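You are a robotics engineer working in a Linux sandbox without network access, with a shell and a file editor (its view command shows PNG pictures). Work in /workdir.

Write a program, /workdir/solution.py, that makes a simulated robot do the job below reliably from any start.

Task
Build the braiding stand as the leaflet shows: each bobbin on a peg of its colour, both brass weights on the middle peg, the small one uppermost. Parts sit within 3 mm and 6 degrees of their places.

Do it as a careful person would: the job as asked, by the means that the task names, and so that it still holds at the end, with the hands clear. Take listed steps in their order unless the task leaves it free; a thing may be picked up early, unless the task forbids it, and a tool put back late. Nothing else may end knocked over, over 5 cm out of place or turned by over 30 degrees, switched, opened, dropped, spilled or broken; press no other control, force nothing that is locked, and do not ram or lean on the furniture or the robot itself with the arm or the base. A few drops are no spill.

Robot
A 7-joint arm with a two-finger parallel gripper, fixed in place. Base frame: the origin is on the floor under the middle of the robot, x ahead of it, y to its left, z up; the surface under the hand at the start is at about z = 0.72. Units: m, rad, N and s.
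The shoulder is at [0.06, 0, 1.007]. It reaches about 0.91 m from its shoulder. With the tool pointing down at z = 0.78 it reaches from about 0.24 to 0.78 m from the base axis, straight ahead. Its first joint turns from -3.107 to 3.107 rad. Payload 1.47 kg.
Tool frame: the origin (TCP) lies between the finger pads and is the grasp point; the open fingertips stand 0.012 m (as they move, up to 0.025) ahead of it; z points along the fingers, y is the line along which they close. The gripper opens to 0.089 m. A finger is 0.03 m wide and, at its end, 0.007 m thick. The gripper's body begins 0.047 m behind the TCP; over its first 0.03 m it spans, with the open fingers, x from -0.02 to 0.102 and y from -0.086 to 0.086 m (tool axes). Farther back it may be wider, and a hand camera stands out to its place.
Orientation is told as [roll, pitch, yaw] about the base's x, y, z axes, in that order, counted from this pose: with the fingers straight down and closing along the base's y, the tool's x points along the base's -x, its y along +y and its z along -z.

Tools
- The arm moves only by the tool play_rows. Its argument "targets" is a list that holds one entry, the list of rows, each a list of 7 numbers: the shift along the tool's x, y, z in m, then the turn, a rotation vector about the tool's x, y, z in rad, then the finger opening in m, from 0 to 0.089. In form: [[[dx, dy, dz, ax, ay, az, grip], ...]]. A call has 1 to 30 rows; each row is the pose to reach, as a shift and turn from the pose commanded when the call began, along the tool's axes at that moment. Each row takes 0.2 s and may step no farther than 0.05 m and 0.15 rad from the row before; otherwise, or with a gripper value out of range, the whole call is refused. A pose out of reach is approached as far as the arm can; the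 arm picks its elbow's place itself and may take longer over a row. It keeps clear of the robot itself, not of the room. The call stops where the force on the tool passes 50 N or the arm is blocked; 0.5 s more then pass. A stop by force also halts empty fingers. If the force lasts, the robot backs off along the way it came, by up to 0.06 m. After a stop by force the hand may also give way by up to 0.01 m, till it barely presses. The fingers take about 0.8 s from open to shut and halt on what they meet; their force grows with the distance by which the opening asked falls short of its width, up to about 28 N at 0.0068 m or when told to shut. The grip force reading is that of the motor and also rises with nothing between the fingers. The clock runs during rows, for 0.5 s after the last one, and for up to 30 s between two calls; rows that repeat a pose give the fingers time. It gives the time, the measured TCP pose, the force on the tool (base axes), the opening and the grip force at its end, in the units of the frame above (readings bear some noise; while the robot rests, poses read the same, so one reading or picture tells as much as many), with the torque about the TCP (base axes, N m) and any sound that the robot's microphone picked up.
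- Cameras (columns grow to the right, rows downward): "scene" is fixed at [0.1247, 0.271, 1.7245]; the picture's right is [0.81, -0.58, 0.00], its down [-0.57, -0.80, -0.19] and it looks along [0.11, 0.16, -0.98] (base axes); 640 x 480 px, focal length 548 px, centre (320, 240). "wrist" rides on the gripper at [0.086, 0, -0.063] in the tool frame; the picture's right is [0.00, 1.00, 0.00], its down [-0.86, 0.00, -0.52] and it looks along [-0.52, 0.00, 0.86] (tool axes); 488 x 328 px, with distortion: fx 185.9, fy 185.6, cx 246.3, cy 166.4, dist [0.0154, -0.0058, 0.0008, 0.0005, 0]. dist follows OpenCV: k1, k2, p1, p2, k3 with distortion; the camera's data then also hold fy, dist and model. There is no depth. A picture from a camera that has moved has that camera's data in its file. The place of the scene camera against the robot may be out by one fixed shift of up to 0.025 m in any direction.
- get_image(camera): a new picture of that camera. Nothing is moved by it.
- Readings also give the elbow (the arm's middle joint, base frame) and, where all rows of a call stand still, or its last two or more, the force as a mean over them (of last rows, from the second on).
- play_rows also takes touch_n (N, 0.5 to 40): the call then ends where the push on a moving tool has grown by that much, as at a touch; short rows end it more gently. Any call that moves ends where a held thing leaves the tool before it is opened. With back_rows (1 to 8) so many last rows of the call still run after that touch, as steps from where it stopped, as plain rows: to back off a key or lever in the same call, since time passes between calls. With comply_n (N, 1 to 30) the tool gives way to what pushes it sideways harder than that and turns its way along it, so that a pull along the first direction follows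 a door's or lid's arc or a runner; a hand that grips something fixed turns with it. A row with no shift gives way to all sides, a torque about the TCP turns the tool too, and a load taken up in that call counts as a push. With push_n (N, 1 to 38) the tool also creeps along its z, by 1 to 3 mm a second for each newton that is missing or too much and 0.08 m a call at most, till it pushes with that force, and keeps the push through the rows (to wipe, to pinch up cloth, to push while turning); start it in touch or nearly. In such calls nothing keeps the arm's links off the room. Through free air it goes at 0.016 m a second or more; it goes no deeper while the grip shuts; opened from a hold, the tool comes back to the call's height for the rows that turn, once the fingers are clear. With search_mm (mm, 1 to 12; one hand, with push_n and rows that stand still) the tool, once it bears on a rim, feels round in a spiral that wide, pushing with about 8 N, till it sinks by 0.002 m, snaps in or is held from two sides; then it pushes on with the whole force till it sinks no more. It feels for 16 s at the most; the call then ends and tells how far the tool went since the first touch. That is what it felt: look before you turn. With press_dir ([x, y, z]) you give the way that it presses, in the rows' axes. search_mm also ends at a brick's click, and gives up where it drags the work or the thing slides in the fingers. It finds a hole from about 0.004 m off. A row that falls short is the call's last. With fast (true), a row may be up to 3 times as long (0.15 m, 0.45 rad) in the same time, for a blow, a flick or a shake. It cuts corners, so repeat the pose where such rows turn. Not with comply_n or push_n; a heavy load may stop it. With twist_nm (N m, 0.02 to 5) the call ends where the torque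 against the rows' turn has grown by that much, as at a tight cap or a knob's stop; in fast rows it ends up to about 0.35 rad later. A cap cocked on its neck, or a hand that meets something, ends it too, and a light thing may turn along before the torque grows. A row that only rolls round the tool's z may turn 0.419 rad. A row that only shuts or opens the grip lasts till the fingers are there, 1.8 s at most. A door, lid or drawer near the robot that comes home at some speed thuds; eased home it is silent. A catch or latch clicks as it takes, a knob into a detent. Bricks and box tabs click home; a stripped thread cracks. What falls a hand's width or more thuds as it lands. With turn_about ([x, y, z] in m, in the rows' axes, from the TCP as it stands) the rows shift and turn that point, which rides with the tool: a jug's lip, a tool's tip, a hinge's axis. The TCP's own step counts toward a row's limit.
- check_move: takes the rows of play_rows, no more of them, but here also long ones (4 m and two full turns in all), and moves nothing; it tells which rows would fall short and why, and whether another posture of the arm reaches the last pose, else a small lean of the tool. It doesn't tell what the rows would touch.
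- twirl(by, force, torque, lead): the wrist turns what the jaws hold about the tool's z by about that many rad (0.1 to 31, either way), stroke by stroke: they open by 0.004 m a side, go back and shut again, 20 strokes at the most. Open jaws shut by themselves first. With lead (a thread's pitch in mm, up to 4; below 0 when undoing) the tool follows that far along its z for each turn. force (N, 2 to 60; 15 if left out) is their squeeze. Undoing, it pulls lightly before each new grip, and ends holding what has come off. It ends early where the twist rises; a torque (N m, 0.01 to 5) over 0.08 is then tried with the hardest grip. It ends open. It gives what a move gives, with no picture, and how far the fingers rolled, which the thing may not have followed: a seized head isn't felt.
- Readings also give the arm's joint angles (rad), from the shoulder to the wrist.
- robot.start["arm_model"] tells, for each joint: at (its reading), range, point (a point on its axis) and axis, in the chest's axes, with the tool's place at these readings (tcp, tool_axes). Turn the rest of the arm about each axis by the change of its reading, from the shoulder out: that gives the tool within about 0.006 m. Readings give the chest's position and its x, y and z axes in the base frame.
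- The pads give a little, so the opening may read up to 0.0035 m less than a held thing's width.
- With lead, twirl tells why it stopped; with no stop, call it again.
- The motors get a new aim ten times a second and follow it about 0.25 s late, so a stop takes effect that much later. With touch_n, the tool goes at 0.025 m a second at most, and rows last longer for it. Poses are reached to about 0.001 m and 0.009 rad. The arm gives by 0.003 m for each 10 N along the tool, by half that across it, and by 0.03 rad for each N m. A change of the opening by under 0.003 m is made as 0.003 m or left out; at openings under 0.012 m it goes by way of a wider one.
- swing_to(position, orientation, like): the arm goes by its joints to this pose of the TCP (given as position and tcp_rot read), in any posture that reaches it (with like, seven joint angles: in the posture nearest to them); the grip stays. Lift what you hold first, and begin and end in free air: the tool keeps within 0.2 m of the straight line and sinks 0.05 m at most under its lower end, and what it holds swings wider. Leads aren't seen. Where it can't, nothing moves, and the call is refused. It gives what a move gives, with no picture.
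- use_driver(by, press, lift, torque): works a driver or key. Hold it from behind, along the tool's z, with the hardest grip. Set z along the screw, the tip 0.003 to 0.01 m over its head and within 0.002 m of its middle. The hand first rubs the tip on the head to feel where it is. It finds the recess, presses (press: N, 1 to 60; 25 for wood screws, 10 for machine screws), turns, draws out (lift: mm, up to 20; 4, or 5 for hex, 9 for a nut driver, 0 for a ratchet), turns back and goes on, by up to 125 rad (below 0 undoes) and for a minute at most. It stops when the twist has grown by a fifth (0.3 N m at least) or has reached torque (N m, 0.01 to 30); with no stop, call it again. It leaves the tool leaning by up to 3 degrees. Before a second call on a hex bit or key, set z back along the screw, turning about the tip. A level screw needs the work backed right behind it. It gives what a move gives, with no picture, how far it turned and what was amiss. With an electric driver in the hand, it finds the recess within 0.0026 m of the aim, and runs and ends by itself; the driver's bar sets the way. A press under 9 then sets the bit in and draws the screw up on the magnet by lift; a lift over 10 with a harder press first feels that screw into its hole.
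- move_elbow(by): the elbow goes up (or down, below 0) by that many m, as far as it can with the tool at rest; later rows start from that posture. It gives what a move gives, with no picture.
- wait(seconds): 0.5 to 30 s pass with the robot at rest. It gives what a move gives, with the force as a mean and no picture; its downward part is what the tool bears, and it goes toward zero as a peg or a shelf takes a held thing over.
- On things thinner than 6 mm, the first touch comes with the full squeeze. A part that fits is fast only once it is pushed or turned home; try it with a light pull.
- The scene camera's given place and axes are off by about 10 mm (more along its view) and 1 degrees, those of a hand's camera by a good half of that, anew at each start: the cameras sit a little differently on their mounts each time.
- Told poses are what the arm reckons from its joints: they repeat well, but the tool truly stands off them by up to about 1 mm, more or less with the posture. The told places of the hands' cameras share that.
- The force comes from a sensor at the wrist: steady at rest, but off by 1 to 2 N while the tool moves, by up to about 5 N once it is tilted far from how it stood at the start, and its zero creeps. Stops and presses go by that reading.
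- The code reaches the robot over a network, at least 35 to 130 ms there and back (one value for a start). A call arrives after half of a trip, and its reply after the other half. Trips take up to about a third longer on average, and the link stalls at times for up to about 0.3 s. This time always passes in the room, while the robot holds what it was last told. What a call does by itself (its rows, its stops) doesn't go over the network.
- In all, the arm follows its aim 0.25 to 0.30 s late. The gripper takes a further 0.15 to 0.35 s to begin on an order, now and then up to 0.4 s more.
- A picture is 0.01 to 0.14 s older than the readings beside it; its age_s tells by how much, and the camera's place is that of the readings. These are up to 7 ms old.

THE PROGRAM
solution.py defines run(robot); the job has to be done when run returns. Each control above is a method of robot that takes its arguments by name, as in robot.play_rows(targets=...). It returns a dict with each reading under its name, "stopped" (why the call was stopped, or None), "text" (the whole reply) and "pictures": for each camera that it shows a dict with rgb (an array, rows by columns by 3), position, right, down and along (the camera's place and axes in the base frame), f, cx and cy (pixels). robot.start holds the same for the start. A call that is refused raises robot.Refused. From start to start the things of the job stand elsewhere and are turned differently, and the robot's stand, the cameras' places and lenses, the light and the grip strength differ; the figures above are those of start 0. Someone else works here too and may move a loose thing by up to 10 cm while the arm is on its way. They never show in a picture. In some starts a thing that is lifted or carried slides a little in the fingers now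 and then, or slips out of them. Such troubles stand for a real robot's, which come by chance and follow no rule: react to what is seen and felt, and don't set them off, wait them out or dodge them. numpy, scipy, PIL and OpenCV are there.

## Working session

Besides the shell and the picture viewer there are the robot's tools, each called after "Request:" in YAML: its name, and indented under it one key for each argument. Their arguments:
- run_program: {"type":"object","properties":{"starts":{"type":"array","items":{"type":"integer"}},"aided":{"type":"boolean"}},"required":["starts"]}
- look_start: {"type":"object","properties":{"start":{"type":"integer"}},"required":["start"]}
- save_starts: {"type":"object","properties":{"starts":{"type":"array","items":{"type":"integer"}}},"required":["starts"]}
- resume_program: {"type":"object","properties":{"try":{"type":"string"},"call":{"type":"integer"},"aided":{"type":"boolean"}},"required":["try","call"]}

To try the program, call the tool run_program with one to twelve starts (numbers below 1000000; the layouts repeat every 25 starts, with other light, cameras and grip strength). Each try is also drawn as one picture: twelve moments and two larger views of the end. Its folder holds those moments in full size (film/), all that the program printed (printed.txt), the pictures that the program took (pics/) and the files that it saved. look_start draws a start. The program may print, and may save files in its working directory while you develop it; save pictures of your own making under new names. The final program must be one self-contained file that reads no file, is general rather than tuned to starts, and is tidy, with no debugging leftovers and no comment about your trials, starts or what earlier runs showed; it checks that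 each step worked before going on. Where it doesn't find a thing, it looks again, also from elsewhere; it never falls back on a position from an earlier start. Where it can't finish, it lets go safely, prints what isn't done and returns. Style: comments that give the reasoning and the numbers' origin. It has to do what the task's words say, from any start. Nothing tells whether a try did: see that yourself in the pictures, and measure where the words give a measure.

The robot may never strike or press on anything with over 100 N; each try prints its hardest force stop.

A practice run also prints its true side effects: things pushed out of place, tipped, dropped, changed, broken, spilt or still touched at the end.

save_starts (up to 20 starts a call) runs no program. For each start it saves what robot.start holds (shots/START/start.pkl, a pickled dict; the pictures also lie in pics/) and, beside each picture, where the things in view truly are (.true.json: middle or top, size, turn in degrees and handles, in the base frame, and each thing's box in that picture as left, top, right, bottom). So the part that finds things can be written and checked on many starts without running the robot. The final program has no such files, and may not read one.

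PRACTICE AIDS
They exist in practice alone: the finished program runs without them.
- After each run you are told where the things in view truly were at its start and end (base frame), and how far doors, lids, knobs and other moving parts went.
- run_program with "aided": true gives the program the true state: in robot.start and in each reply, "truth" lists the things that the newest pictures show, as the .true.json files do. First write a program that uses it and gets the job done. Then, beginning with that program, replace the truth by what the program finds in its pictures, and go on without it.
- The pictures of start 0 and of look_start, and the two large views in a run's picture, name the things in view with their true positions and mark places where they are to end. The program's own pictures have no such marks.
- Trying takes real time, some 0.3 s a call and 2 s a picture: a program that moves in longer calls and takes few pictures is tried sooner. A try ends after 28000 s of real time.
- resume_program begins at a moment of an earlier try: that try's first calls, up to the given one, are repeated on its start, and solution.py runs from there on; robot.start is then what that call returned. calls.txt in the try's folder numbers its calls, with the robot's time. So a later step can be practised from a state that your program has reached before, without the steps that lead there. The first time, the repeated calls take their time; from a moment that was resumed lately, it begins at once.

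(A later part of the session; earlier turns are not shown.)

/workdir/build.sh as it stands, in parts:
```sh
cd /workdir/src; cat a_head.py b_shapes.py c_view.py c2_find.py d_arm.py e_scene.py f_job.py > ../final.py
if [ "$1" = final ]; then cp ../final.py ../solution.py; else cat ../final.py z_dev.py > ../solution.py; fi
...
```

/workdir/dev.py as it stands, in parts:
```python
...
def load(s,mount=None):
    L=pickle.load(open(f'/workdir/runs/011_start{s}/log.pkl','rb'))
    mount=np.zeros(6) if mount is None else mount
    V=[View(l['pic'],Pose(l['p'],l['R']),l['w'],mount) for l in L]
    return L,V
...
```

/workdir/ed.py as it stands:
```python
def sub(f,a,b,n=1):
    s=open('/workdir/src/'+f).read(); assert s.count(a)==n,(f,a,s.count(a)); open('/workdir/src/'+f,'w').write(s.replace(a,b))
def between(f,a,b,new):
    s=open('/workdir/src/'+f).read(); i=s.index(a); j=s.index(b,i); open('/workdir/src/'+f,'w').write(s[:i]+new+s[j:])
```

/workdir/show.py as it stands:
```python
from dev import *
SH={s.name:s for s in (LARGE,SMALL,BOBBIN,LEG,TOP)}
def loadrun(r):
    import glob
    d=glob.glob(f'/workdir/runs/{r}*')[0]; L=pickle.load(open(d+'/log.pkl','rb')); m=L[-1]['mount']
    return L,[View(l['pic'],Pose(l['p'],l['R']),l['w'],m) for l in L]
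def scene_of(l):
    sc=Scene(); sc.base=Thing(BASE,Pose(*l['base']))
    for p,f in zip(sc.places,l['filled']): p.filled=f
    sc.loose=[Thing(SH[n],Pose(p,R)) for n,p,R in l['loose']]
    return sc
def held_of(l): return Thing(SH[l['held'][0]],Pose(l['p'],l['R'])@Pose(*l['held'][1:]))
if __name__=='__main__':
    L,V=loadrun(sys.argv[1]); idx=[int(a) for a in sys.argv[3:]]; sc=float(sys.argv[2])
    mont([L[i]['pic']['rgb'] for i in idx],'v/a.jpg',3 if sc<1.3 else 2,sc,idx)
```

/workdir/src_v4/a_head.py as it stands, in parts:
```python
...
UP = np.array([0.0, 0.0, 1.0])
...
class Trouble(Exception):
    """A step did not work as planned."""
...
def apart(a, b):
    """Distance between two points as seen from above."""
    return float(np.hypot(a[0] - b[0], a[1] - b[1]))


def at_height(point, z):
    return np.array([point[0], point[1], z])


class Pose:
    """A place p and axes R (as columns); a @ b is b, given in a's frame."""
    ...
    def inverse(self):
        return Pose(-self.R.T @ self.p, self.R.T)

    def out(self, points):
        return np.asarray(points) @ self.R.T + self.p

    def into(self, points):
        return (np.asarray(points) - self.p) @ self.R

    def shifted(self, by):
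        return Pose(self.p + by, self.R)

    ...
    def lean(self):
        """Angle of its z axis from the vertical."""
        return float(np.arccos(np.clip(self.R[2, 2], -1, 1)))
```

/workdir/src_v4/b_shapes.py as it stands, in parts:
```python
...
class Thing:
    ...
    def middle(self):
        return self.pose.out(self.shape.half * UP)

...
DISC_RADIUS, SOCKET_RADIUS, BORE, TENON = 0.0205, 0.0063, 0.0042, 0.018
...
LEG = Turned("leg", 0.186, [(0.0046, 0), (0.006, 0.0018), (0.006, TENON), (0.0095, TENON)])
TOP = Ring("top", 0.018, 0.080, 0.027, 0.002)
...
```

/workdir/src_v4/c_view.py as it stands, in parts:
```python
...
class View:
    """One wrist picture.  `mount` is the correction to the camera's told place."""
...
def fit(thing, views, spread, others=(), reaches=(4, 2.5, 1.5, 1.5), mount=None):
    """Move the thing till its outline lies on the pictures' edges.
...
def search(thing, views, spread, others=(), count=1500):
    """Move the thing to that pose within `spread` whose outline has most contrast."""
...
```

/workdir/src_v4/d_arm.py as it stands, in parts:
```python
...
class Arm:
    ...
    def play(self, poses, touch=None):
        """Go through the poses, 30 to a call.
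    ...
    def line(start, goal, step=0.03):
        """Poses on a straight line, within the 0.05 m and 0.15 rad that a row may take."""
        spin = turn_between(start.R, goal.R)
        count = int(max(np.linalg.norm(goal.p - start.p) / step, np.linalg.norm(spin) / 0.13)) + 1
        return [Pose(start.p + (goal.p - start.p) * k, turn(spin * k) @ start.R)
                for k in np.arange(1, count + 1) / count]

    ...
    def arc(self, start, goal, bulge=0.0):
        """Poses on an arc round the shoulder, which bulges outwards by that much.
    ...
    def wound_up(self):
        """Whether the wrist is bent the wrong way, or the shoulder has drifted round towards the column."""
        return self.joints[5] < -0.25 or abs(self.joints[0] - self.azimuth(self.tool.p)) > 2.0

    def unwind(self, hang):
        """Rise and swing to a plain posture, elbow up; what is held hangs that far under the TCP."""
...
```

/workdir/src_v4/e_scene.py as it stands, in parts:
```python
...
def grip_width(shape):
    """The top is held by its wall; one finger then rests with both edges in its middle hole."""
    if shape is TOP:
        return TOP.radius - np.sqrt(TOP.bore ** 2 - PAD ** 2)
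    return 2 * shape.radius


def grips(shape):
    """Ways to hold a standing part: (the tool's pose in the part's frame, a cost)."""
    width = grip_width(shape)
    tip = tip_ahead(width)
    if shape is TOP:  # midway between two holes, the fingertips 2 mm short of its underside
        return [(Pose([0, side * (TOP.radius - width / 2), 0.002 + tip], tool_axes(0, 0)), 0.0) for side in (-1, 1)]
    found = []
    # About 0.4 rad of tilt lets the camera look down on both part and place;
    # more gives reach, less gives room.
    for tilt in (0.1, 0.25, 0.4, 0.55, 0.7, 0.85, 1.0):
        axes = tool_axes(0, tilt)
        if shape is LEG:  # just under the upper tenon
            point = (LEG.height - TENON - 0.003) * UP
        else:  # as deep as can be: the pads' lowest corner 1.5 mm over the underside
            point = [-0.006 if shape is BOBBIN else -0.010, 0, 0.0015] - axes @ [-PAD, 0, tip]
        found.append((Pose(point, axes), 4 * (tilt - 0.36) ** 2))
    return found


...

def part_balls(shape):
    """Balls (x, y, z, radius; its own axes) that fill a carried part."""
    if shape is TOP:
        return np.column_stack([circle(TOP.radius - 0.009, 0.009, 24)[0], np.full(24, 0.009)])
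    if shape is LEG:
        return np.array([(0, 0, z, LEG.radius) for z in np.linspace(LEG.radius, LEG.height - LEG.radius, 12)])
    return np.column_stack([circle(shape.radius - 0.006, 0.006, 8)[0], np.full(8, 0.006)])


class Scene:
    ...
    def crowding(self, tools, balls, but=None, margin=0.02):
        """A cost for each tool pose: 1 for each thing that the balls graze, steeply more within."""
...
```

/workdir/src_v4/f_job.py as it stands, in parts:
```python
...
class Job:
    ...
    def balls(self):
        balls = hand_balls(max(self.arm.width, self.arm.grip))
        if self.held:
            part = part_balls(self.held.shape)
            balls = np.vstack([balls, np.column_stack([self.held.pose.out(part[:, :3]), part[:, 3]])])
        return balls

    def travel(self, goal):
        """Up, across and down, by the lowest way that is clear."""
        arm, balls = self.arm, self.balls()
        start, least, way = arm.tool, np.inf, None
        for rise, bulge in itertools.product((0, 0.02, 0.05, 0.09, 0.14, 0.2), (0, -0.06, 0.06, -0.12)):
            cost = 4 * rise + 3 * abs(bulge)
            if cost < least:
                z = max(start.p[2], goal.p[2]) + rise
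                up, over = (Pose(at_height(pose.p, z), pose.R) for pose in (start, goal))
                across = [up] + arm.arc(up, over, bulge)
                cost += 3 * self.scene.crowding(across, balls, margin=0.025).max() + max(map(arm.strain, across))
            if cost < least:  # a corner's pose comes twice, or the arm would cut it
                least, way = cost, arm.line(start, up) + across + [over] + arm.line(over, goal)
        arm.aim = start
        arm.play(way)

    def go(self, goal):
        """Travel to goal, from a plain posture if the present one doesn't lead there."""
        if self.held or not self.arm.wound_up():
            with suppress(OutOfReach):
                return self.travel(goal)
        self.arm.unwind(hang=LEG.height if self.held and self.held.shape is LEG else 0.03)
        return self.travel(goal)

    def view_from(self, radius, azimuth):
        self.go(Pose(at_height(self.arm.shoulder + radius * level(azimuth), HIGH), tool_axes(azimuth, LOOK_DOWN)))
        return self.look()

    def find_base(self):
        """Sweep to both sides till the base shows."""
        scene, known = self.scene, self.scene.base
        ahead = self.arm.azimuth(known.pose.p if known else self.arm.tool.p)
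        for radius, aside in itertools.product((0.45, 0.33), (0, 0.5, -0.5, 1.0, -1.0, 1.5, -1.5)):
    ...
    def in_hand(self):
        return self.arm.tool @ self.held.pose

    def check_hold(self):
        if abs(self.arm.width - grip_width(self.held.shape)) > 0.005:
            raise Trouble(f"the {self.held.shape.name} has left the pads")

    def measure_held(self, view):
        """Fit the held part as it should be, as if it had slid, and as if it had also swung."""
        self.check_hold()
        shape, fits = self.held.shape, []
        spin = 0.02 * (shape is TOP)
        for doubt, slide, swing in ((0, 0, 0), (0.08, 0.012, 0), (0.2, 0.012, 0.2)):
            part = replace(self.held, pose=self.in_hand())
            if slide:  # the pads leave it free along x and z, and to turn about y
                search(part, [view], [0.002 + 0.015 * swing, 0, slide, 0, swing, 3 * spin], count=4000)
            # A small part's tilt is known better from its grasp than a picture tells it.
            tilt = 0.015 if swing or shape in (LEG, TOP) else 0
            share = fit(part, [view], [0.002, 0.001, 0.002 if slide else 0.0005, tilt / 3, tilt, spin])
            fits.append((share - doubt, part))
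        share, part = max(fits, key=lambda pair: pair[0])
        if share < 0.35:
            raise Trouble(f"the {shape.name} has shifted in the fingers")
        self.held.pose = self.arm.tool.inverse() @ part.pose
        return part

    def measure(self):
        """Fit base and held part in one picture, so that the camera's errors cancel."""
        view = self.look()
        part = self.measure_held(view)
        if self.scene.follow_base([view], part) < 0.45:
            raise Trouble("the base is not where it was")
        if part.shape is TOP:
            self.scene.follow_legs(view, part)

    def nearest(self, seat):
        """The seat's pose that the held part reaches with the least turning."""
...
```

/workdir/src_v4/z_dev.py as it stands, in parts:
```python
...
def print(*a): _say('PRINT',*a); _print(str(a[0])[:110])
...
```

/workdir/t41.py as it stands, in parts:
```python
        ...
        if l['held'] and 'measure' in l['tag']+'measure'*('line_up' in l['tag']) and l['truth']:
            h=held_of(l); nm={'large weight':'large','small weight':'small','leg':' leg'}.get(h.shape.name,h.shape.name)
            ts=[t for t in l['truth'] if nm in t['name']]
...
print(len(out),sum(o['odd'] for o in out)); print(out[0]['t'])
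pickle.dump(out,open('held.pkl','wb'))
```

```bash
cd /workdir && cat > t42.py <<'E'
from show import *
import collections
D=pickle.load(open('held.pkl','rb'))
def hyps(h,view):
    shape=h.shape; spin=.02*(shape is TOP); res=[]
    for slide,swing in ((0,0),(.012,0),(min(shape.height,.045),0),(.012,.2)):
        part=replace(h)
        if slide: search(part,[view],[0.002+0.015*swing,0,slide,0,swing,3*spin],count=4000)
        tilt=0.015 if swing or shape in (LEG,TOP) else 0
        share=fit(part,[view],[0.002,0.001,0.002 if slide else 0.0005,tilt/3,tilt,spin])
        res.append((share,part))
    return res
R=[]
for o in D:
    l=o['l']; v=View(l['pic'],Pose(l['p'],l['R']),l['w'],l['mount']); h=held_of(l)
    r=hyps(h,v); R.append([(s,p.middle()-o['t']['centre'],np.degrees(p.pose.lean())) for s,p in r])
pickle.dump(R,open('held_r.pkl','wb'))
for o,r in zip(D,R):
    if o['odd']: print(o['run'][1:3]+o['run'][9:].rjust(3),o['i'],o['l']['held'][0][:3],'T%d'%o['t']['tilt'],' | '.join('%.2f z%3.0f xy%1.0f t%2.0f'%(s,e[2]*1e3,np.hypot(*e[:2])*1e3,t) for s,e,t in r))
E
time python t42.py
```

```text
14 10 74 leg T1 0.49 z 23 xy3 t 1 | 0.84 z  8 xy1 t 2 | 0.69 z -1 xy1 t 0 | 0.63 z 17 xy5 t 2
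14 10 75 leg T0 0.77 z 15 xy1 t 1 | 0.79 z  7 xy1 t 1 | 0.92 z -1 xy1 t 0 | 0.67 z  2 xy1 t 1
14 10 76 leg T1 0.75 z  8 xy1 t 2 | 0.91 z -0 xy1 t 1 | 0.91 z -0 xy1 t 1 | 0.92 z -1 xy1 t 1
14 10 77 leg T2 0.86 z -0 xy2 t 2 | 0.90 z -0 xy2 t 2 | 0.64 z-27 xy2 t 1 | 0.89 z -1 xy2 t 2
14 10 118 top T2 0.65 z  0 xy1 t 2 | 0.68 z  1 xy1 t 2 | 0.72 z  0 xy1 t 2 | 0.76 z  0 xy1 t 2
14 10 119 top T3 0.68 z  1 xy1 t 3 | 0.73 z  0 xy1 t 3 | 0.73 z  1 xy1 t 3 | 0.78 z  1 xy0 t 3
14 10 120 top T3 0.74 z  1 xy1 t 3 | 0.48 z  0 xy1 t 1 | 0.54 z  1 xy1 t 2 | 0.78 z  1 xy0 t 3
14 12 35 bob T3 0.50 z -1 xy1 t 0 | 0.50 z -1 xy1 t 0 | 0.50 z -1 xy1 t 0 | 0.60 z  1 xy1 t 2
14 14 29 bob T1 0.67 z  2 xy1 t 0 | 0.77 z  1 xy0 t 0 | 0.77 z  1 xy0 t 0 | 0.74 z  1 xy0 t 0
14 15 19 sma T1 0.25 z  5 xy1 t 0 | 0.80 z  0 xy1 t 0 | 0.80 z  0 xy1 t 0 | 0.76 z  0 xy1 t 1
14 15 20 sma T6 0.64 z -1 xy2 t 0 | 0.63 z -0 xy2 t 0 | 0.63 z -0 xy2 t 0 | 0.58 z -1 xy2 t 1
14 15 49 bob T2 0.11 z 12 xy16 t 1 | 0.14 z  5 xy16 t 1 | 0.13 z  6 xy16 t 1 | 0.14 z  6 xy17 t 0
14  7 21 bob T3 0.51 z  0 xy2 t 0 | 0.49 z -1 xy3 t 0 | 0.49 z -1 xy3 t 0 | 0.66 z  2 xy1 t 3
14  8 45 bob T0 0.24 z  3 xy5 t 0 | 0.17 z  1 xy5 t 0 | 0.19 z  1 xy4 t 0 | 0.20 z -2 xy3 t 0
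14  9 32 bob T1 0.54 z  5 xy1 t 0 | 0.67 z  2 xy0 t 0 | 0.67 z  2 xy0 t 0 | 0.73 z  2 xy0 t 1
16 14 114 leg T0 0.77 z  5 xy2 t 0 | 0.87 z  0 xy1 t 0 | 0.87 z  0 xy1 t 0 | 0.87 z  0 xy1 t 0
16 15 91 top T1 0.21 z  6 xy0 t 1 | 0.75 z  1 xy1 t 1 | 0.75 z  1 xy1 t 1 | 0.75 z  1 xy1 t 1
17 10 77 leg T1 0.83 z 16 xy1 t 1 | 0.76 z  2 xy1 t 1 | 0.91 z -0 xy1 t 1 | 0.70 z  8 xy2 t 2
17 10 78 leg T0 0.78 z 15 xy0 t 1 | 0.93 z  0 xy1 t 0 | 0.93 z -0 xy1 t 0 | 0.91 z  0 xy1 t 0
17 22 121 leg T1 0.66 z 18 xy2 t 2 | 0.92 z  1 xy1 t 1 | 0.92 z  1 xy1 t 1 | 0.92 z  1 xy1 t 1
17 23 37 bob T0 0.32 z  5 xy2 t 0 | 0.83 z  1 xy2 t 0 | 0.83 z  1 xy2 t 0 | 0.85 z  1 xy2 t 0
17 33 27 bob T0 0.84 z  1 xy2 t 0 | 0.85 z  1 xy2 t 0 | 0.85 z  1 xy2 t 0 | 0.84 z  1 xy2 t 0
17 50 125 top T1 0.21 z  7 xy2 t 1 | 0.90 z  1 xy1 t 1 | 0.90 z  1 xy1 t 1 | 0.90 z  1 xy1 t 1
18  7 104 leg T179 0.67 z -4 xy1 t 0 | 0.93 z  1 xy1 t 1 | 0.53 z-38 xy1 t 1 | 0.93 z  0 xy1 t 1
19 13 18 sma T0 0.62 z -7 xy3 t 0 | 0.60 z -7 xy3 t 0 | 0.66 z -8 xy3 t 0 | 0.59 z -0 xy2 t 7
19 13 111 leg T1 0.68 z -5 xy0 t 1 | 0.90 z -0 xy1 t 1 | 0.90 z -0 xy1 t 1 | 0.89 z -0 xy1 t 1
19 23 48 bob T0 0.82 z  1 xy3 t 0 | 0.82 z  1 xy3 t 0 | 0.82 z  1 xy3 t 0 | 0.82 z  1 xy3 t 0
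21 19 20 leg T180 0.90 z -2 xy1 t 0 | 0.92 z -0 xy1 t 1 | 0.92 z -0 xy1 t 1 | 0.92 z -0 xy1 t 1
22  2 25 top T0 0.20 z  4 xy0 t 1 | 0.82 z  1 xy1 t 1 | 0.82 z  1 xy1 t 1 | 0.82 z  1 xy1 t 1
23 11 126 leg T0 0.59 z  8 xy2 t 0 | 0.68 z -2 xy0 t 1 | 0.68 z -2 xy0 t 1 | 0.58 z -4 xy9 t 7
23 20 106 leg T1 0.72 z -3 xy1 t 0 | 0.88 z  1 xy1 t 1 | 0.88 z  1 xy1 t 1 | 0.88 z  1 xy1 t 1
23 23 105 leg T0 0.82 z  0 xy3 t 1 | 0.80 z -4 xy3 t 0 | 0.72 z-27 xy5 t 2 | 0.81 z  0 xy3 t 1
23 23 137 top T0 0.78 z  2 xy2 t 0 | 0.79 z  2 xy2 t 0 | 0.79 z  2 xy2 t 0 | 0.79 z  2 xy2 t 0
23  3 131 leg T0 0.72 z-15 xy2 t 1 | 0.78 z-22 xy1 t 2 | 0.69 z-38 xy1 t 2 | 0.84 z-30 xy0 t 4
23  3 132 leg T0 0.75 z-15 xy1 t 0 | 0.77 z-25 xy0 t 2 | 0.69 z-40 xy1 t 1 | 0.81 z-28 xy0 t 3
24 65 43 bob T1 0.38 z  5 xy3 t 0 | 0.65 z  1 xy2 t 0 | 0.67 z  1 xy2 t 0 | 0.68 z  2 xy2 t 1
24 65 93 top T0 0.83 z  1 xy1 t 0 | 0.86 z  1 xy1 t 0 | 0.86 z  1 xy1 t 0 | 0.86 z  1 xy1 t 0
24 67 77 leg T0 0.53 z 42 xy1 t 0 | 0.55 z 41 xy1 t 0 | 0.55 z 41 xy1 t 0 | 0.72 z 28 xy4 t 6
24 68 27 bob T0 0.51 z  5 xy2 t 0 | 0.67 z  1 xy1 t 0 | 0.68 z  1 xy1 t 0 | 0.72 z  1 xy1 t 0
24 69 37 bob T10 0.13 z 33 xy1 t 1 | 0.32 z 25 xy2 t 1 | 0.40 z  4 xy3 t 1 | 0.33 z 21 xy3 t 7
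24 69 54 bob T4 0.28 z 25 xy3 t 1 | 0.24 z 23 xy2 t 1 | 0.54 z  1 xy2 t 1 | 0.56 z 12 xy5 t 8
24 69 96 leg T4 0.49 z -1 xy4 t 0 | 0.58 z -4 xy3 t 1 | 0.58 z -4 xy3 t 1 | 0.59 z -3 xy3 t 0
24 70 16 lar T0 0.59 z -4 xy3 t 0 | 0.59 z -4 xy3 t 0 | 0.59 z -4 xy3 t 0 | 0.61 z -3 xy3 t 0
24 71 40 sma T10 0.23 z  6 xy2 t 0 | 0.55 z -0 xy2 t 0 | 0.57 z -0 xy2 t 0 | 0.82 z -2 xy2 t10
24 74 23 bob T13 0.96 z -2 xy3 t 0 | 0.96 z -2 xy3 t 0 | 0.96 z -2 xy3 t 0 | 0.96 z -2 xy3 t 0
24 74 24 bob T13 0.96 z -2 xy3 t 0 | 0.96 z -2 xy3 t 0 | 0.96 z -2 xy3 t 0 | 0.96 z -2 xy3 t 0
24 74 25 bob T13 0.96 z -2 xy3 t 0 | 0.96 z -2 xy3 t 0 | 0.96 z -2 xy3 t 0 | 0.96 z -2 xy3 t 0
24 74 26 bob T13 0.96 z -2 xy2 t 0 | 0.96 z -2 xy2 t 0 | 0.96 z -2 xy2 t 0 | 0.96 z -2 xy2 t 0
24 74 27 bob T13 0.96 z -2 xy2 t 0 | 0.96 z -2 xy2 t 0 | 0.96 z -2 xy2 t 0 | 0.96 z -2 xy2 t 0
24 74 28 bob T13 0.96 z -2 xy2 t 0 | 0.96 z -2 xy2 t 0 | 0.96 z -2 xy2 t 0 | 0.96 z -2 xy2 t 0
24 74 29 bob T13 0.96 z -2 xy2 t 0 | 0.96 z -2 xy2 t 0 | 0.96 z -2 xy2 t 0 | 0.96 z -2 xy3 t 0
24 74 30 bob T12 0.96 z -2 xy3 t 0 | 0.96 z -2 xy3 t 0 | 0.96 z -2 xy3 t 0 | 0.96 z -2 xy3 t 0
24 74 31 bob T13 0.96 z -2 xy3 t 0 | 0.96 z -2 xy3 t 0 | 0.96 z -2 xy3 t 0 | 0.96 z -2 xy3 t 0
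24 74 32 bob T13 0.96 z -1 xy3 t 0 | 0.96 z -1 xy3 t 0 | 0.96 z -1 xy3 t 0 | 0.96 z -1 xy3 t 0
24 74 33 bob T12 0.96 z -2 xy3 t 0 | 0.96 z -2 xy3 t 0 | 0.96 z -2 xy3 t 0 | 0.96 z -2 xy3 t 0
24 74 34 bob T13 0.94 z -2 xy3 t 0 | 0.96 z -2 xy3 t 0 | 0.96 z -2 xy3 t 0 | 0.96 z -2 xy3 t 0
24 74 47 bob T10 0.95 z -3 xy2 t 0 | 0.95 z -3 xy2 t 0 | 0.95 z -3 xy2 t 0 | 1.00 z -2 xy3 t 2
24 74 48 bob T10 0.93 z -3 xy2 t 0 | 0.95 z -3 xy2 t 0 | 0.93 z -3 xy2 t 0 | 0.93 z -3 xy1 t 2
24 74 49 bob T10 0.95 z -3 xy2 t 0 | 0.95 z -3 xy2 t 0 | 0.95 z -3 xy2 t 0 | 0.96 z -2 xy3 t 3
24 74 50 bob T10 0.95 z -3 xy2 t 0 | 0.95 z -3 xy2 t 0 | 0.95 z -3 xy2 t 0 | 0.95 z -3 xy1 t 2
24 74 51 bob T10 0.95 z -3 xy2 t 0 | 0.95 z -3 xy2 t 0 | 0.95 z -3 xy2 t 0 | 0.75 z -3 xy1 t 6
24 74 52 bob T10 0.95 z -2 xy2 t 0 | 0.95 z -2 xy2 t 0 | 0.95 z -2 xy2 t 0 | 0.95 z -3 xy2 t 2
24 74 53 bob T10 0.95 z -3 xy2 t 0 | 0.95 z -3 xy2 t 0 | 0.95 z -3 xy2 t 0 | 0.95 z -3 xy2 t 2
24 74 54 bob T10 0.95 z -3 xy2 t 0 | 0.95 z -3 xy2 t 0 | 0.95 z -3 xy2 t 0 | 0.95 z -3 xy2 t 2
24 74 55 bob T10 0.95 z -3 xy3 t 0 | 0.95 z -3 xy3 t 0 | 0.95 z -3 xy3 t 0 | 0.68 z -4 xy1 t 9
24 74 56 bob T10 0.93 z -2 xy2 t 0 | 0.93 z -2 xy2 t 0 | 0.93 z -2 xy2 t 0 | 0.78 z -3 xy0 t 6
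24 74 57 bob T10 0.93 z -3 xy3 t 0 | 0.93 z -3 xy3 t 0 | 0.93 z -3 xy3 t 0 | 0.80 z -3 xy1 t 6
24 74 58 bob T10 0.93 z -3 xy2 t 0 | 0.93 z -3 xy2 t 0 | 0.93 z -3 xy2 t 0 | 0.93 z -3 xy1 t 2
24 74 59 bob T10 0.95 z -2 xy3 t 0 | 0.95 z -2 xy3 t 0 | 0.95 z -2 xy3 t 0 | 0.80 z -3 xy1 t 6
24 76 68 bob T1 0.80 z  1 xy3 t 0 | 0.82 z  1 xy3 t 0 | 0.82 z  1 xy3 t 0 | 0.85 z  2 xy3 t 1
24 80 17 sma T1 0.92 z  1 xy4 t 0 | 0.92 z  1 xy3 t 0 | 0.92 z  1 xy4 t 0 | 0.91 z  1 xy3 t 0
24 80 22 bob T0 0.70 z  1 xy3 t 1 | 0.69 z  1 xy3 t 1 | 0.69 z  1 xy3 t 1 | 0.65 z  1 xy3 t 1
24 80 28 bob T0 0.72 z  0 xy3 t 0 | 0.77 z  0 xy3 t 0 | 0.74 z  0 xy3 t 0 | 0.76 z  0 xy2 t 1
24 80 37 bob T0 0.71 z -0 xy3 t 0 | 0.71 z  0 xy3 t 0 | 0.71 z  0 xy3 t 0 | 0.74 z  0 xy3 t 0
real	2m27.811s
user	2m13.512s
sys	0m19.966s
```

```bash
cd /workdir && cat > t43.py <<'E'
from show import *
D=pickle.load(open('held.pkl','rb')); R=pickle.load(open('held_r.pkl','rb'))
for nm in ('large weight','small weight','bobbin','leg','top'):
    S=np.array([[x[0] for x in r] for o,r in zip(D,R) if o['l']['held'][0]==nm and not o['odd']])
    print(nm,len(S),'plain pct',np.percentile(S[:,0],[0,2,10,50]).round(2),'gain slide',np.percentile(S[:,1]-S[:,0],[90,98,100]).round(2),'wide',np.percentile(S[:,2]-S[:,0],[90,98,100]).round(2),'swing',np.percentile(S[:,3]-S[:,0],[90,98,100]).round(2))
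for o,r in zip(D,R):
    s=[x[0] for x in r]
    if not o['odd'] and (s[3]-.15>max(s[0],s[1]-.08) or s[0]<.45): print(o['run'],o['i'],o['l']['held'][0][:3],'T%d'%o['t']['tilt'],' | '.join('%.2f z%3.0f xy%1.0f t%2.0f'%(s,e[2]*1e3,np.hypot(*e[:2])*1e3,t) for s,e,t in r))
t0=time.time()
for k,o in enumerate(D):
    l=o['l']
    if l['held'][0]=='leg' and (o['odd'] or k%25==0):
        v=View(l['pic'],Pose(l['p'],l['R']),l['w'],l['mount']); h=held_of(l); out=[]
        for off in np.arange(-.020,.046,.005):
            p=replace(h,pose=h.pose@Pose(-off*UP)); s=fit(p,[v],[.002,.001,.002,.005,.015,0]); out.append((s,(p.middle()-o['t']['centre'])[2]*1e3))
        print(o['run'][1:3],o['run'][9:],o['i'],' '.join('%2d/%d'%(s*100,z) for s,z in out))
print(time.time()-t0)
E
time python t43.py
```

```text
large weight 58 plain pct [0.73 0.76 0.78 0.86] gain slide [0.02 0.03 0.05] wide [0.02 0.03 0.03] swing [0.02 0.03 0.03]
small weight 57 plain pct [0.53 0.55 0.67 0.77] gain slide [0.04 0.1  0.12] wide [0.04 0.12 0.12] swing [0.05 0.12 0.12]
bobbin 441 plain pct [0.48 0.6  0.66 0.75] gain slide [0.02 0.04 0.12] wide [0.02 0.05 0.12] swing [0.06 0.13 0.18]
leg 173 plain pct [0.59 0.68 0.75 0.85] gain slide [0.03 0.06 0.16] wide [0.03 0.07 0.16] swing [0.03 0.07 0.16]
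top 40 plain pct [0.54 0.6  0.73 0.8 ] gain slide [0.01 0.06 0.17] wide [0.02 0.03 0.03] swing [0.01 0.03 0.05]
014_start16 66 leg T0 0.70 z -0 xy0 t 0 | 0.75 z  2 xy1 t 0 | 0.75 z  2 xy1 t 0 | 0.85 z  8 xy4 t 2
016_start10 51 bob T1 0.63 z  0 xy0 t 0 | 0.64 z  1 xy0 t 0 | 0.64 z  1 xy0 t 0 | 0.81 z  1 xy0 t 1
018_start19 22 bob T0 0.66 z  0 xy1 t 0 | 0.67 z  0 xy1 t 0 | 0.67 z  0 xy1 t 0 | 0.82 z  1 xy1 t 1
019_start23 27 bob T0 0.61 z  0 xy2 t 0 | 0.63 z  1 xy2 t 0 | 0.63 z  1 xy2 t 0 | 0.80 z  1 xy1 t 1
024_start70 52 bob T0 0.47 z  0 xy2 t 0 | 0.49 z  1 xy1 t 0 | 0.49 z  1 xy1 t 0 | 0.66 z  1 xy1 t 1
024_start74 71 bob T0 0.62 z  1 xy0 t 1 | 0.66 z -2 xy0 t 1 | 0.66 z -2 xy0 t 1 | 0.79 z -0 xy1 t 6
14 10 74 64/40 61/36 63/29 59/28 56/22 73/16 63/11 83/7 79/3 91/0 80/-7 77/-8 79/-12 71/-18
14 10 75 73/34 75/27 76/22 79/15 76/15 76/8 76/5 91/0 77/-5 76/-7 78/-12 64/-18 65/-23 60/-34
14 10 76 78/27 75/17 82/14 84/10 80/7 79/1 92/0 78/-5 79/-8 77/-13 72/-19 68/-25 63/-33 60/-37
14 10 77 73/22 68/16 74/12 65/6 90/0 81/-3 83/-8 78/-11 72/-17 73/-22 61/-26 63/-31 54/-35 53/-39
14 16 71 74/19 78/15 73/11 71/6 84/0 80/-2 76/-6 71/-11 70/-14 63/-20 58/-31 63/-31 58/-37 67/-39
16 14 114 60/24 63/20 63/14 72/10 77/5 86/0 73/-1 74/-3 64/-8 65/-15 61/-20 59/-24 66/-32 61/-38
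17 10 77 76/33 71/29 67/29 72/17 86/14 70/9 73/4 91/0 89/0 80/-7 75/-12 72/-16 72/-21 65/-27
17 10 78 75/34 78/31 70/22 73/18 77/13 79/8 80/4 92/0 78/-4 78/-5 80/-10 75/-15 73/-21 68/-29
17 22 121 74/36 68/32 64/28 69/18 77/15 74/9 74/8 92/1 92/0 81/-4 76/-10 77/-12 79/-17 72/-20
17 22 131 81/13 77/11 78/7 75/1 90/0 80/-6 76/-10 83/-16 81/-19 78/-21 69/-30 77/-36 70/-37 74/-43
18 7 104 62/15 59/10 92/0 92/0 66/-2 68/-6 67/-9 52/-16 57/-19 58/-27 63/-29 55/-35 58/-37 57/-45
19 13 111 55/10 60/7 90/0 90/0 70/-1 68/-6 68/-12 58/-17 60/-19 62/-30 58/-34 55/-42 52/-44 51/-51
21 19 20 70/15 73/14 76/4 91/0 91/0 79/-6 68/-13 65/-17 70/-24 63/-26 68/-28 67/-39 70/-40 70/-45
23 11 126 57/27 52/21 58/18 65/6 55/2 71/-1 69/-2 67/-9 75/-16 66/-16 64/-22 62/-25 50/-33 52/-36
23 20 106 53/16 65/15 62/8 88/0 88/0 88/0 62/-10 64/-13 62/-19 65/-20 68/-28 66/-31 71/-38 70/-46
23 23 105 60/18 78/11 71/8 71/5 79/0 78/-3 75/-7 75/-12 75/-17 75/-21 76/-26 54/-32 49/-37 50/-44
23 23 126 68/19 75/14 72/9 79/4 91/0 81/-3 71/-10 81/-13 79/-17 76/-23 73/-27 73/-32 74/-37 71/-39
23 3 131 79/1 83/-2 80/-5 77/-9 73/-13 77/-17 75/-22 74/-25 72/-29 70/-36 68/-39 72/-45 72/-47 66/-57
23 3 132 76/2 83/-2 80/-6 79/-9 76/-13 76/-18 75/-22 78/-25 75/-30 69/-37 73/-38 61/-44 62/-53 65/-55
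24 67 77 40/61 52/55 50/50 52/45 52/41 55/37 52/33 65/24 69/20 75/15 73/9 93/2 93/0 95/0
24 69 96 84/18 45/10 47/3 48/0 56/-3 61/-4 57/-12 51/-15 53/-22 53/-26 54/-32 52/-35 38/-44 38/-45
24 79 100 76/20 79/17 64/11 63/9 85/0 67/1 67/-3 72/-7 66/-13 63/-21 70/-25 62/-29 68/-34 66/-36
2.2080318927764893
real	0m2.766s
user	0m2.727s
sys	0m0.217s
```

```bash
cd /workdir && cat > /tmp/e1.py <<'E'
from ed import *
between('f_job.py','    def check_hold(self):','    def measure(self):','''    def check_hold(self):
        """A leg that has slid far is still held by its upper tenon."""
        shape = self.held.shape
        least = 2 * SOCKET_RADIUS if shape is LEG else grip_width(shape)
        if not least - 0.005 < self.arm.width < grip_width(shape) + 0.005:
            raise Trouble(f"the {shape.name} has left the pads")

    def measure_held(self, view):
        """Fit the held part as it should be, and as if it had slid down the pads."""
        self.check_hold()
        shape, expected = self.held.shape, replace(self.held, pose=self.in_hand())
        spin = 0.02 * (shape is TOP)

        def attempt(doubt, slide=0.0, play=0.0, swing=0.0):
            part = replace(expected, pose=expected.pose.shifted(-slide * UP))
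            if play:  # the pads leave it free along x and z, and to turn about y
                search(part, [view], [0.002 + 0.015 * swing, 0, play, 0, swing, 3 * spin], count=int(3e5 * play))
            # A small part's tilt is known better from its grasp than a picture tells it.
            tilt = 0.015 if swing or shape in (LEG, TOP) else 0
            return fit(part, [view], [0.002, 0.001, 0.002 if play else 0.0005, tilt / 3, tilt, spin]) - doubt, part

        fits = [attempt(0)] + [attempt(0.06 + 2 * abs(slide), slide, 0.002)
                               for slide in np.arange(-0.004, most_slide(shape), 0.004)]
        # Seen end on, a part looks much the same when tilted: only a poor fit speaks for that.
        if max(share for share, _ in fits) < 0.58:
            fits.append(attempt(0.2, play=0.012, swing=0.2))
        share, part = max(fits, key=lambda pair: pair[0])
        if share < 0.35:
            raise Trouble(f"the {shape.name} has shifted in the fingers")
        self.held.pose = self.arm.tool.inverse() @ part.pose
        return part

''')
sub('e_scene.py','''def grips(shape):''','''def most_slide(shape):
    """How far a part can slide down and still be held: its height, or a leg's tenon and the pads under it."""
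    return min(shape.height, TENON + 0.027)


def grips(shape):''')
E
python /tmp/e1.py 2>&1 || (cp /tmp/e1.py . && python e1.py && rm e1.py)
cat > t44.py <<'E'
from show import *
import types
D=pickle.load(open('held.pkl','rb')); E=[]
t0=time.time()
for o in D:
    l=o['l']
    if o['run']=='024_start74' and o['odd']: continue
    v=View(l['pic'],Pose(l['p'],l['R']),l['w'],l['mount']); sh=SH[l['held'][0]]; hold=Pose(*l['held'][1:])
    j=Job.__new__(Job); j.arm=types.SimpleNamespace(tool=v.tool,width=l['w']); j.held=Thing(sh,hold,pivot=hold.into([0,0,.01]))
    e0=j.in_hand().out(sh.half*UP)-o['t']['centre']
    try: p=j.measure_held(v)
    except Trouble as t: print(o['run'],o['i'],t,np.round(e0*1e3)); continue
    e=p.middle()-o['t']['centre']; tl=np.degrees(p.pose.lean()); T=min(o['t']['tilt'],180-o['t']['tilt'])
    E.append((sh.name,abs(e[2]),np.hypot(*e[:2])))
    if abs(e[2])>.0028 or abs(e0[2])>.003 or abs(tl-T)>2.2: print(o['run'][1:3],o['run'][9:],o['i'],sh.name,'z %.0f -> %.0f xy %.0f tilt %d/%d'%(e0[2]*1e3,e[2]*1e3,np.hypot(*e[:2])*1e3,tl,T))
print((time.time()-t0)/len(D))
for n in SH: a=np.array([e[1:] for e in E if e[0]==n])*1e3; print(n,np.percentile(a,[50,95],axis=0).round(1).tolist())
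E
python t44.py
```

```text
14 10 74 leg z 23 -> 0 xy 1 tilt 1/1
14 10 75 leg z 16 -> -1 xy 1 tilt 0/0
14 10 76 leg z 9 -> -1 xy 1 tilt 1/1
14 12 35 bobbin z -0 -> 3 xy 2 tilt 0/3
14 14 29 bobbin z 4 -> 1 xy 0 tilt 0/1
14 15 19 small weight z 4 -> -0 xy 1 tilt 0/1
14 15 20 small weight z -1 -> -1 xy 2 tilt 0/6
014_start15 49 the bobbin has shifted in the fingers [ 10. -13.  12.]
14 7 21 bobbin z 0 -> 0 xy 2 tilt 0/3
014_start8 45 the bobbin has shifted in the fingers [-2.  4.  3.]
14 9 32 bobbin z 7 -> 2 xy 1 tilt 0/1
16 14 114 leg z 5 -> 1 xy 1 tilt 0/0
16 15 91 top z 6 -> 1 xy 1 tilt 1/1
17 10 77 leg z 17 -> 16 xy 1 tilt 1/1
17 10 78 leg z 16 -> 0 xy 1 tilt 0/0
17 22 121 leg z 19 -> 1 xy 1 tilt 1/1
17 23 37 bobbin z 5 -> 1 xy 2 tilt 0/0
17 50 125 top z 8 -> 1 xy 1 tilt 0/1
18 7 104 leg z -4 -> 1 xy 1 tilt 0/1
19 13 17 small weight z -0 -> -7 xy 2 tilt 0/0
19 13 18 small weight z -7 -> -7 xy 3 tilt 0/0
19 13 111 leg z -6 -> -12 xy 1 tilt 1/1
21 19 20 leg z -4 -> -1 xy 1 tilt 0/0
22 2 20 leg z -3 -> -1 xy 0 tilt 1/1
22 2 25 top z 6 -> 1 xy 1 tilt 0/0
23 11 126 leg z 9 -> -17 xy 3 tilt 0/0
23 20 106 leg z -4 -> 1 xy 1 tilt 1/1
23 23 137 top z 3 -> 2 xy 2 tilt 0/0
23 3 131 leg z -16 -> -15 xy 1 tilt 0/0
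23 3 132 leg z -16 -> -15 xy 1 tilt 0/0
24 65 43 bobbin z 6 -> 1 xy 2 tilt 0/1
24 65 93 top z 4 -> 1 xy 1 tilt 0/0
24 67 77 leg z 42 -> 3 xy 1 tilt 0/0
24 68 27 bobbin z 5 -> 1 xy 1 tilt 0/0
024_start69 37 the bobbin has shifted in the fingers [-0.  2. 33.]
24 69 54 bobbin z 25 -> 1 xy 2 tilt 0/4
24 70 16 large weight z -3 -> -4 xy 3 tilt 0/0
24 71 40 small weight z 7 -> -2 xy 2 tilt 10/10
0.14801905389923783
large weight [[0.3, 1.2], [0.9, 2.3]]
small weight [[0.4, 1.3], [1.3, 2.6]]
bobbin [[0.7, 1.1], [1.5, 2.2]]
leg [[0.4, 1.2], [1.5, 2.0]]
top [[1.2, 0.8], [2.0, 1.9]]
```

```bash
cd /workdir && cat > t45.py <<'E'
from show import *
import os
D=[o for o in pickle.load(open('held.pkl','rb')) if not(o['run']=='024_start74' and o['odd'])]
if not os.path.exists('held_a.pkl'):
  A=[]
  for o in D:
    l=o['l']; view=View(l['pic'],Pose(l['p'],l['R']),l['w'],l['mount']); ex=held_of(l); shape=ex.shape; spin=.02*(shape is TOP)
    def attempt(slide,play):
        part=replace(ex,pose=ex.pose.shifted(-slide*UP))
        if play: search(part,[view],[0.002,0,play,0,0,3*spin],count=600)
        tilt=0.015 if shape in (LEG,TOP) else 0
        s=fit(part,[view],[0.002,0.001,0.002 if play else 0.0005,tilt/3,tilt,spin]); e=part.middle()-o['t']['centre']
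        return s,slide,(ex.middle()-part.middle())[2],e[2],np.hypot(*e[:2])
    A.append(np.array([attempt(0,0)]+[attempt(s,.002) for s in np.arange(-.008,most_slide(shape)+.002,.004)]))
  pickle.dump(A,open('held_a.pkl','wb'))
A=pickle.load(open('held_a.pkl','rb'))
def ev(name,rule):
    bad=[]
    for o,a in zip(D,A):
        k=rule(a); 
        if abs(a[k,3])>.0032 and a[:,0].max()>.35: bad.append('%s%s:%d'%(o['l']['held'][0][0],'' if abs(a[0,3])>.003 else '!',a[k,3]*1e3))
    print(name,len(bad),' '.join(bad))
first=lambda a:np.r_[0,np.ones(len(a)-1)]
for c,b in ((.06,2),(.06,1),(.08,1),(.08,0)): ev(('add',c,b),lambda a:np.argmax(a[:,0]-first(a)*(c+b*abs(a[:,2]))))
for f,c,b in ((1,.15,20),(1.05,.15,10),(1.05,.1,20),(1.05,.15,20),(1,.2,10),(1,.15,15),(1,.2,20),(1,.1,30)): ev((f,c,b),lambda a:np.argmin((f-a[:,0])*(1+first(a)*(c+b*abs(a[:,2])))))
E
time python t45.py
```

```text
('add', 0.06, 2) 10 l:15 s!:-6 s:-7 l:-17 l:-15 l:-15 l:3 b:30 l!:-5 l:-3
('add', 0.06, 1) 9 s!:-6 s:-7 l:-17 l:-7 l:-10 l:3 b:4 l!:-5 l:-3
('add', 0.08, 1) 10 l:15 s!:-6 s:-7 l:-17 l:-15 l:-15 l:3 b:4 l!:-5 l:-3
('add', 0.08, 0) 10 l!:-22 s!:-6 s:-7 l:-17 l:-15 l:-15 l:3 b:4 l!:-5 l:-3
(1, 0.15, 20) 11 l!:3 s!:-6 s:-7 l:10 l:-15 l:-10 l:3 b:30 b:24 l!:-5 l:-3
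(1.05, 0.15, 10) 10 l!:3 s!:-6 s:-7 l:10 l:-15 l:-10 l:3 b:30 l!:-5 l:-3
(1.05, 0.1, 20) 10 s!:-6 s:-7 l:10 l:-15 l:-10 l:3 b:30 b:24 l!:-5 l:-3
(1.05, 0.15, 20) 10 s!:-6 s:-7 l:10 l:-15 l:-10 l:3 b:30 b:24 l!:-5 l:-3
(1, 0.2, 10) 10 l!:3 s!:-6 s:-7 l:-17 l:-15 l:-10 l:3 b:30 l!:-5 l:-3
(1, 0.15, 15) 11 l!:3 s!:-6 s:-7 l:10 l!:-6 l:-15 l:-10 l:3 b:30 l!:-5 l:-3
(1, 0.2, 20) 11 l!:3 s!:-6 s:-7 l:10 l:-15 l:-10 l:3 b:30 b:24 l!:-5 l:-3
(1, 0.1, 30) 10 s!:-6 s:-7 l:10 l:-15 l:-10 l:3 b:30 b:24 l!:-5 l:-3
real	2m47.210s
user	2m41.420s
sys	0m5.878s
```

```bash
cd /workdir && cat > e1.py <<'E'
from ed import *
sub('f_job.py','''        fits = [attempt(0)] + [attempt(0.06 + 2 * abs(slide), slide, 0.002)
                               for slide in np.arange(-0.004, most_slide(shape), 0.004)]
''','''        fits = [attempt(0)] + [attempt(0.06 + abs(slide), slide, 0.002)
                               for slide in np.arange(-0.008, most_slide(shape), 0.004)]
''')
sub('f_job.py','''        def attempt(doubt, slide=0.0, play=0.0, swing=0.0):
''','''        def attempt(doubt, slide=0.0, play=0.0, swing=0.0):
            """The farther from what is expected, the more has to speak for it."""
''')
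# A: ramps
between('f_job.py','    def travel(self, goal):','    def view_from(','''    def travel(self, goal):
        """Up, across and down, by the lowest way that is clear."""
        arm, balls = self.arm, self.balls()
        start, least, way = arm.tool, np.inf, None
        for rise, bulge, ramps in itertools.product((0, 0.02, 0.05, 0.09, 0.14, 0.2), (0, -0.06, 0.06, -0.12), (0, 1)):
            cost = 4 * rise + 3 * abs(bulge) + 0.3 * ramps
            if cost < least:
                z = max(start.p[2], goal.p[2]) + rise
                up, over = (Pose(at_height(pose.p, z), pose.R) for pose in (start, goal))
                across = [up] + arm.arc(up, over, bulge)
                for end in (start, goal) * ramps:  # far out, the arm reaches only low down
                    across = [pose.shifted(min(0, end.p[2] + 0.02 + apart(pose.p, end.p) - pose.p[2]) * UP)
                              for pose in across]
                cost += 3 * self.scene.crowding(across, balls, margin=0.025).max() + max(map(arm.strain, across))
            if cost < least:  # a corner's pose comes twice, or the arm would cut it
                least, way = cost, arm.line(start, across[0]) + across + across[-1:] + arm.line(across[-1], goal)
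        arm.aim = start
        arm.play(way)

    def go(self, goal):
        """Travel to goal, from a plain posture if the present one doesn't lead there."""
        if self.held or not self.arm.wound_up():
            with suppress(OutOfReach):
                return self.travel(goal)
        self.arm.unwind(hang=LEG.height if self.held and self.held.shape is LEG else 0.03)
        try:
            return self.travel(goal)
        except OutOfReach:
            self.snags.append(goal)
            raise

''')
# C: carried leg
sub('e_scene.py','''    if shape is LEG:
        return np.array([(0, 0, z, LEG.radius) for z in np.linspace(LEG.radius, LEG.height - LEG.radius, 12)])
''','''    if shape is LEG:  # wherever it may slide to
        heights = np.linspace(LEG.radius - most_slide(LEG) * sliding, LEG.height - LEG.radius, 15)
        return np.array([(0, 0, z, LEG.radius) for z in heights])
''')
sub('e_scene.py','def part_balls(shape):','def part_balls(shape, sliding=False):')
sub('f_job.py','''            part = part_balls(self.held.shape)
''','''            part = part_balls(self.held.shape, sliding=True)
''')
E
python e1.py; grep -n "part_balls\|self.balls()" src/*.py
```

```text
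src/e_scene.py:108:def part_balls(shape, sliding=False):
src/f_job.py:28:            part = part_balls(self.held.shape, sliding=True)
src/f_job.py:34:        arm, balls = self.arm, self.balls()
src/f_job.py:357:        tight = self.scene.crowding([part.pose.shifted(k * across) for k in (-0.015, 0.015)], part_balls(shape), part)
src/f_job.py:398:        best = np.argmin(self.costs(tools, self.balls()) + later)
```

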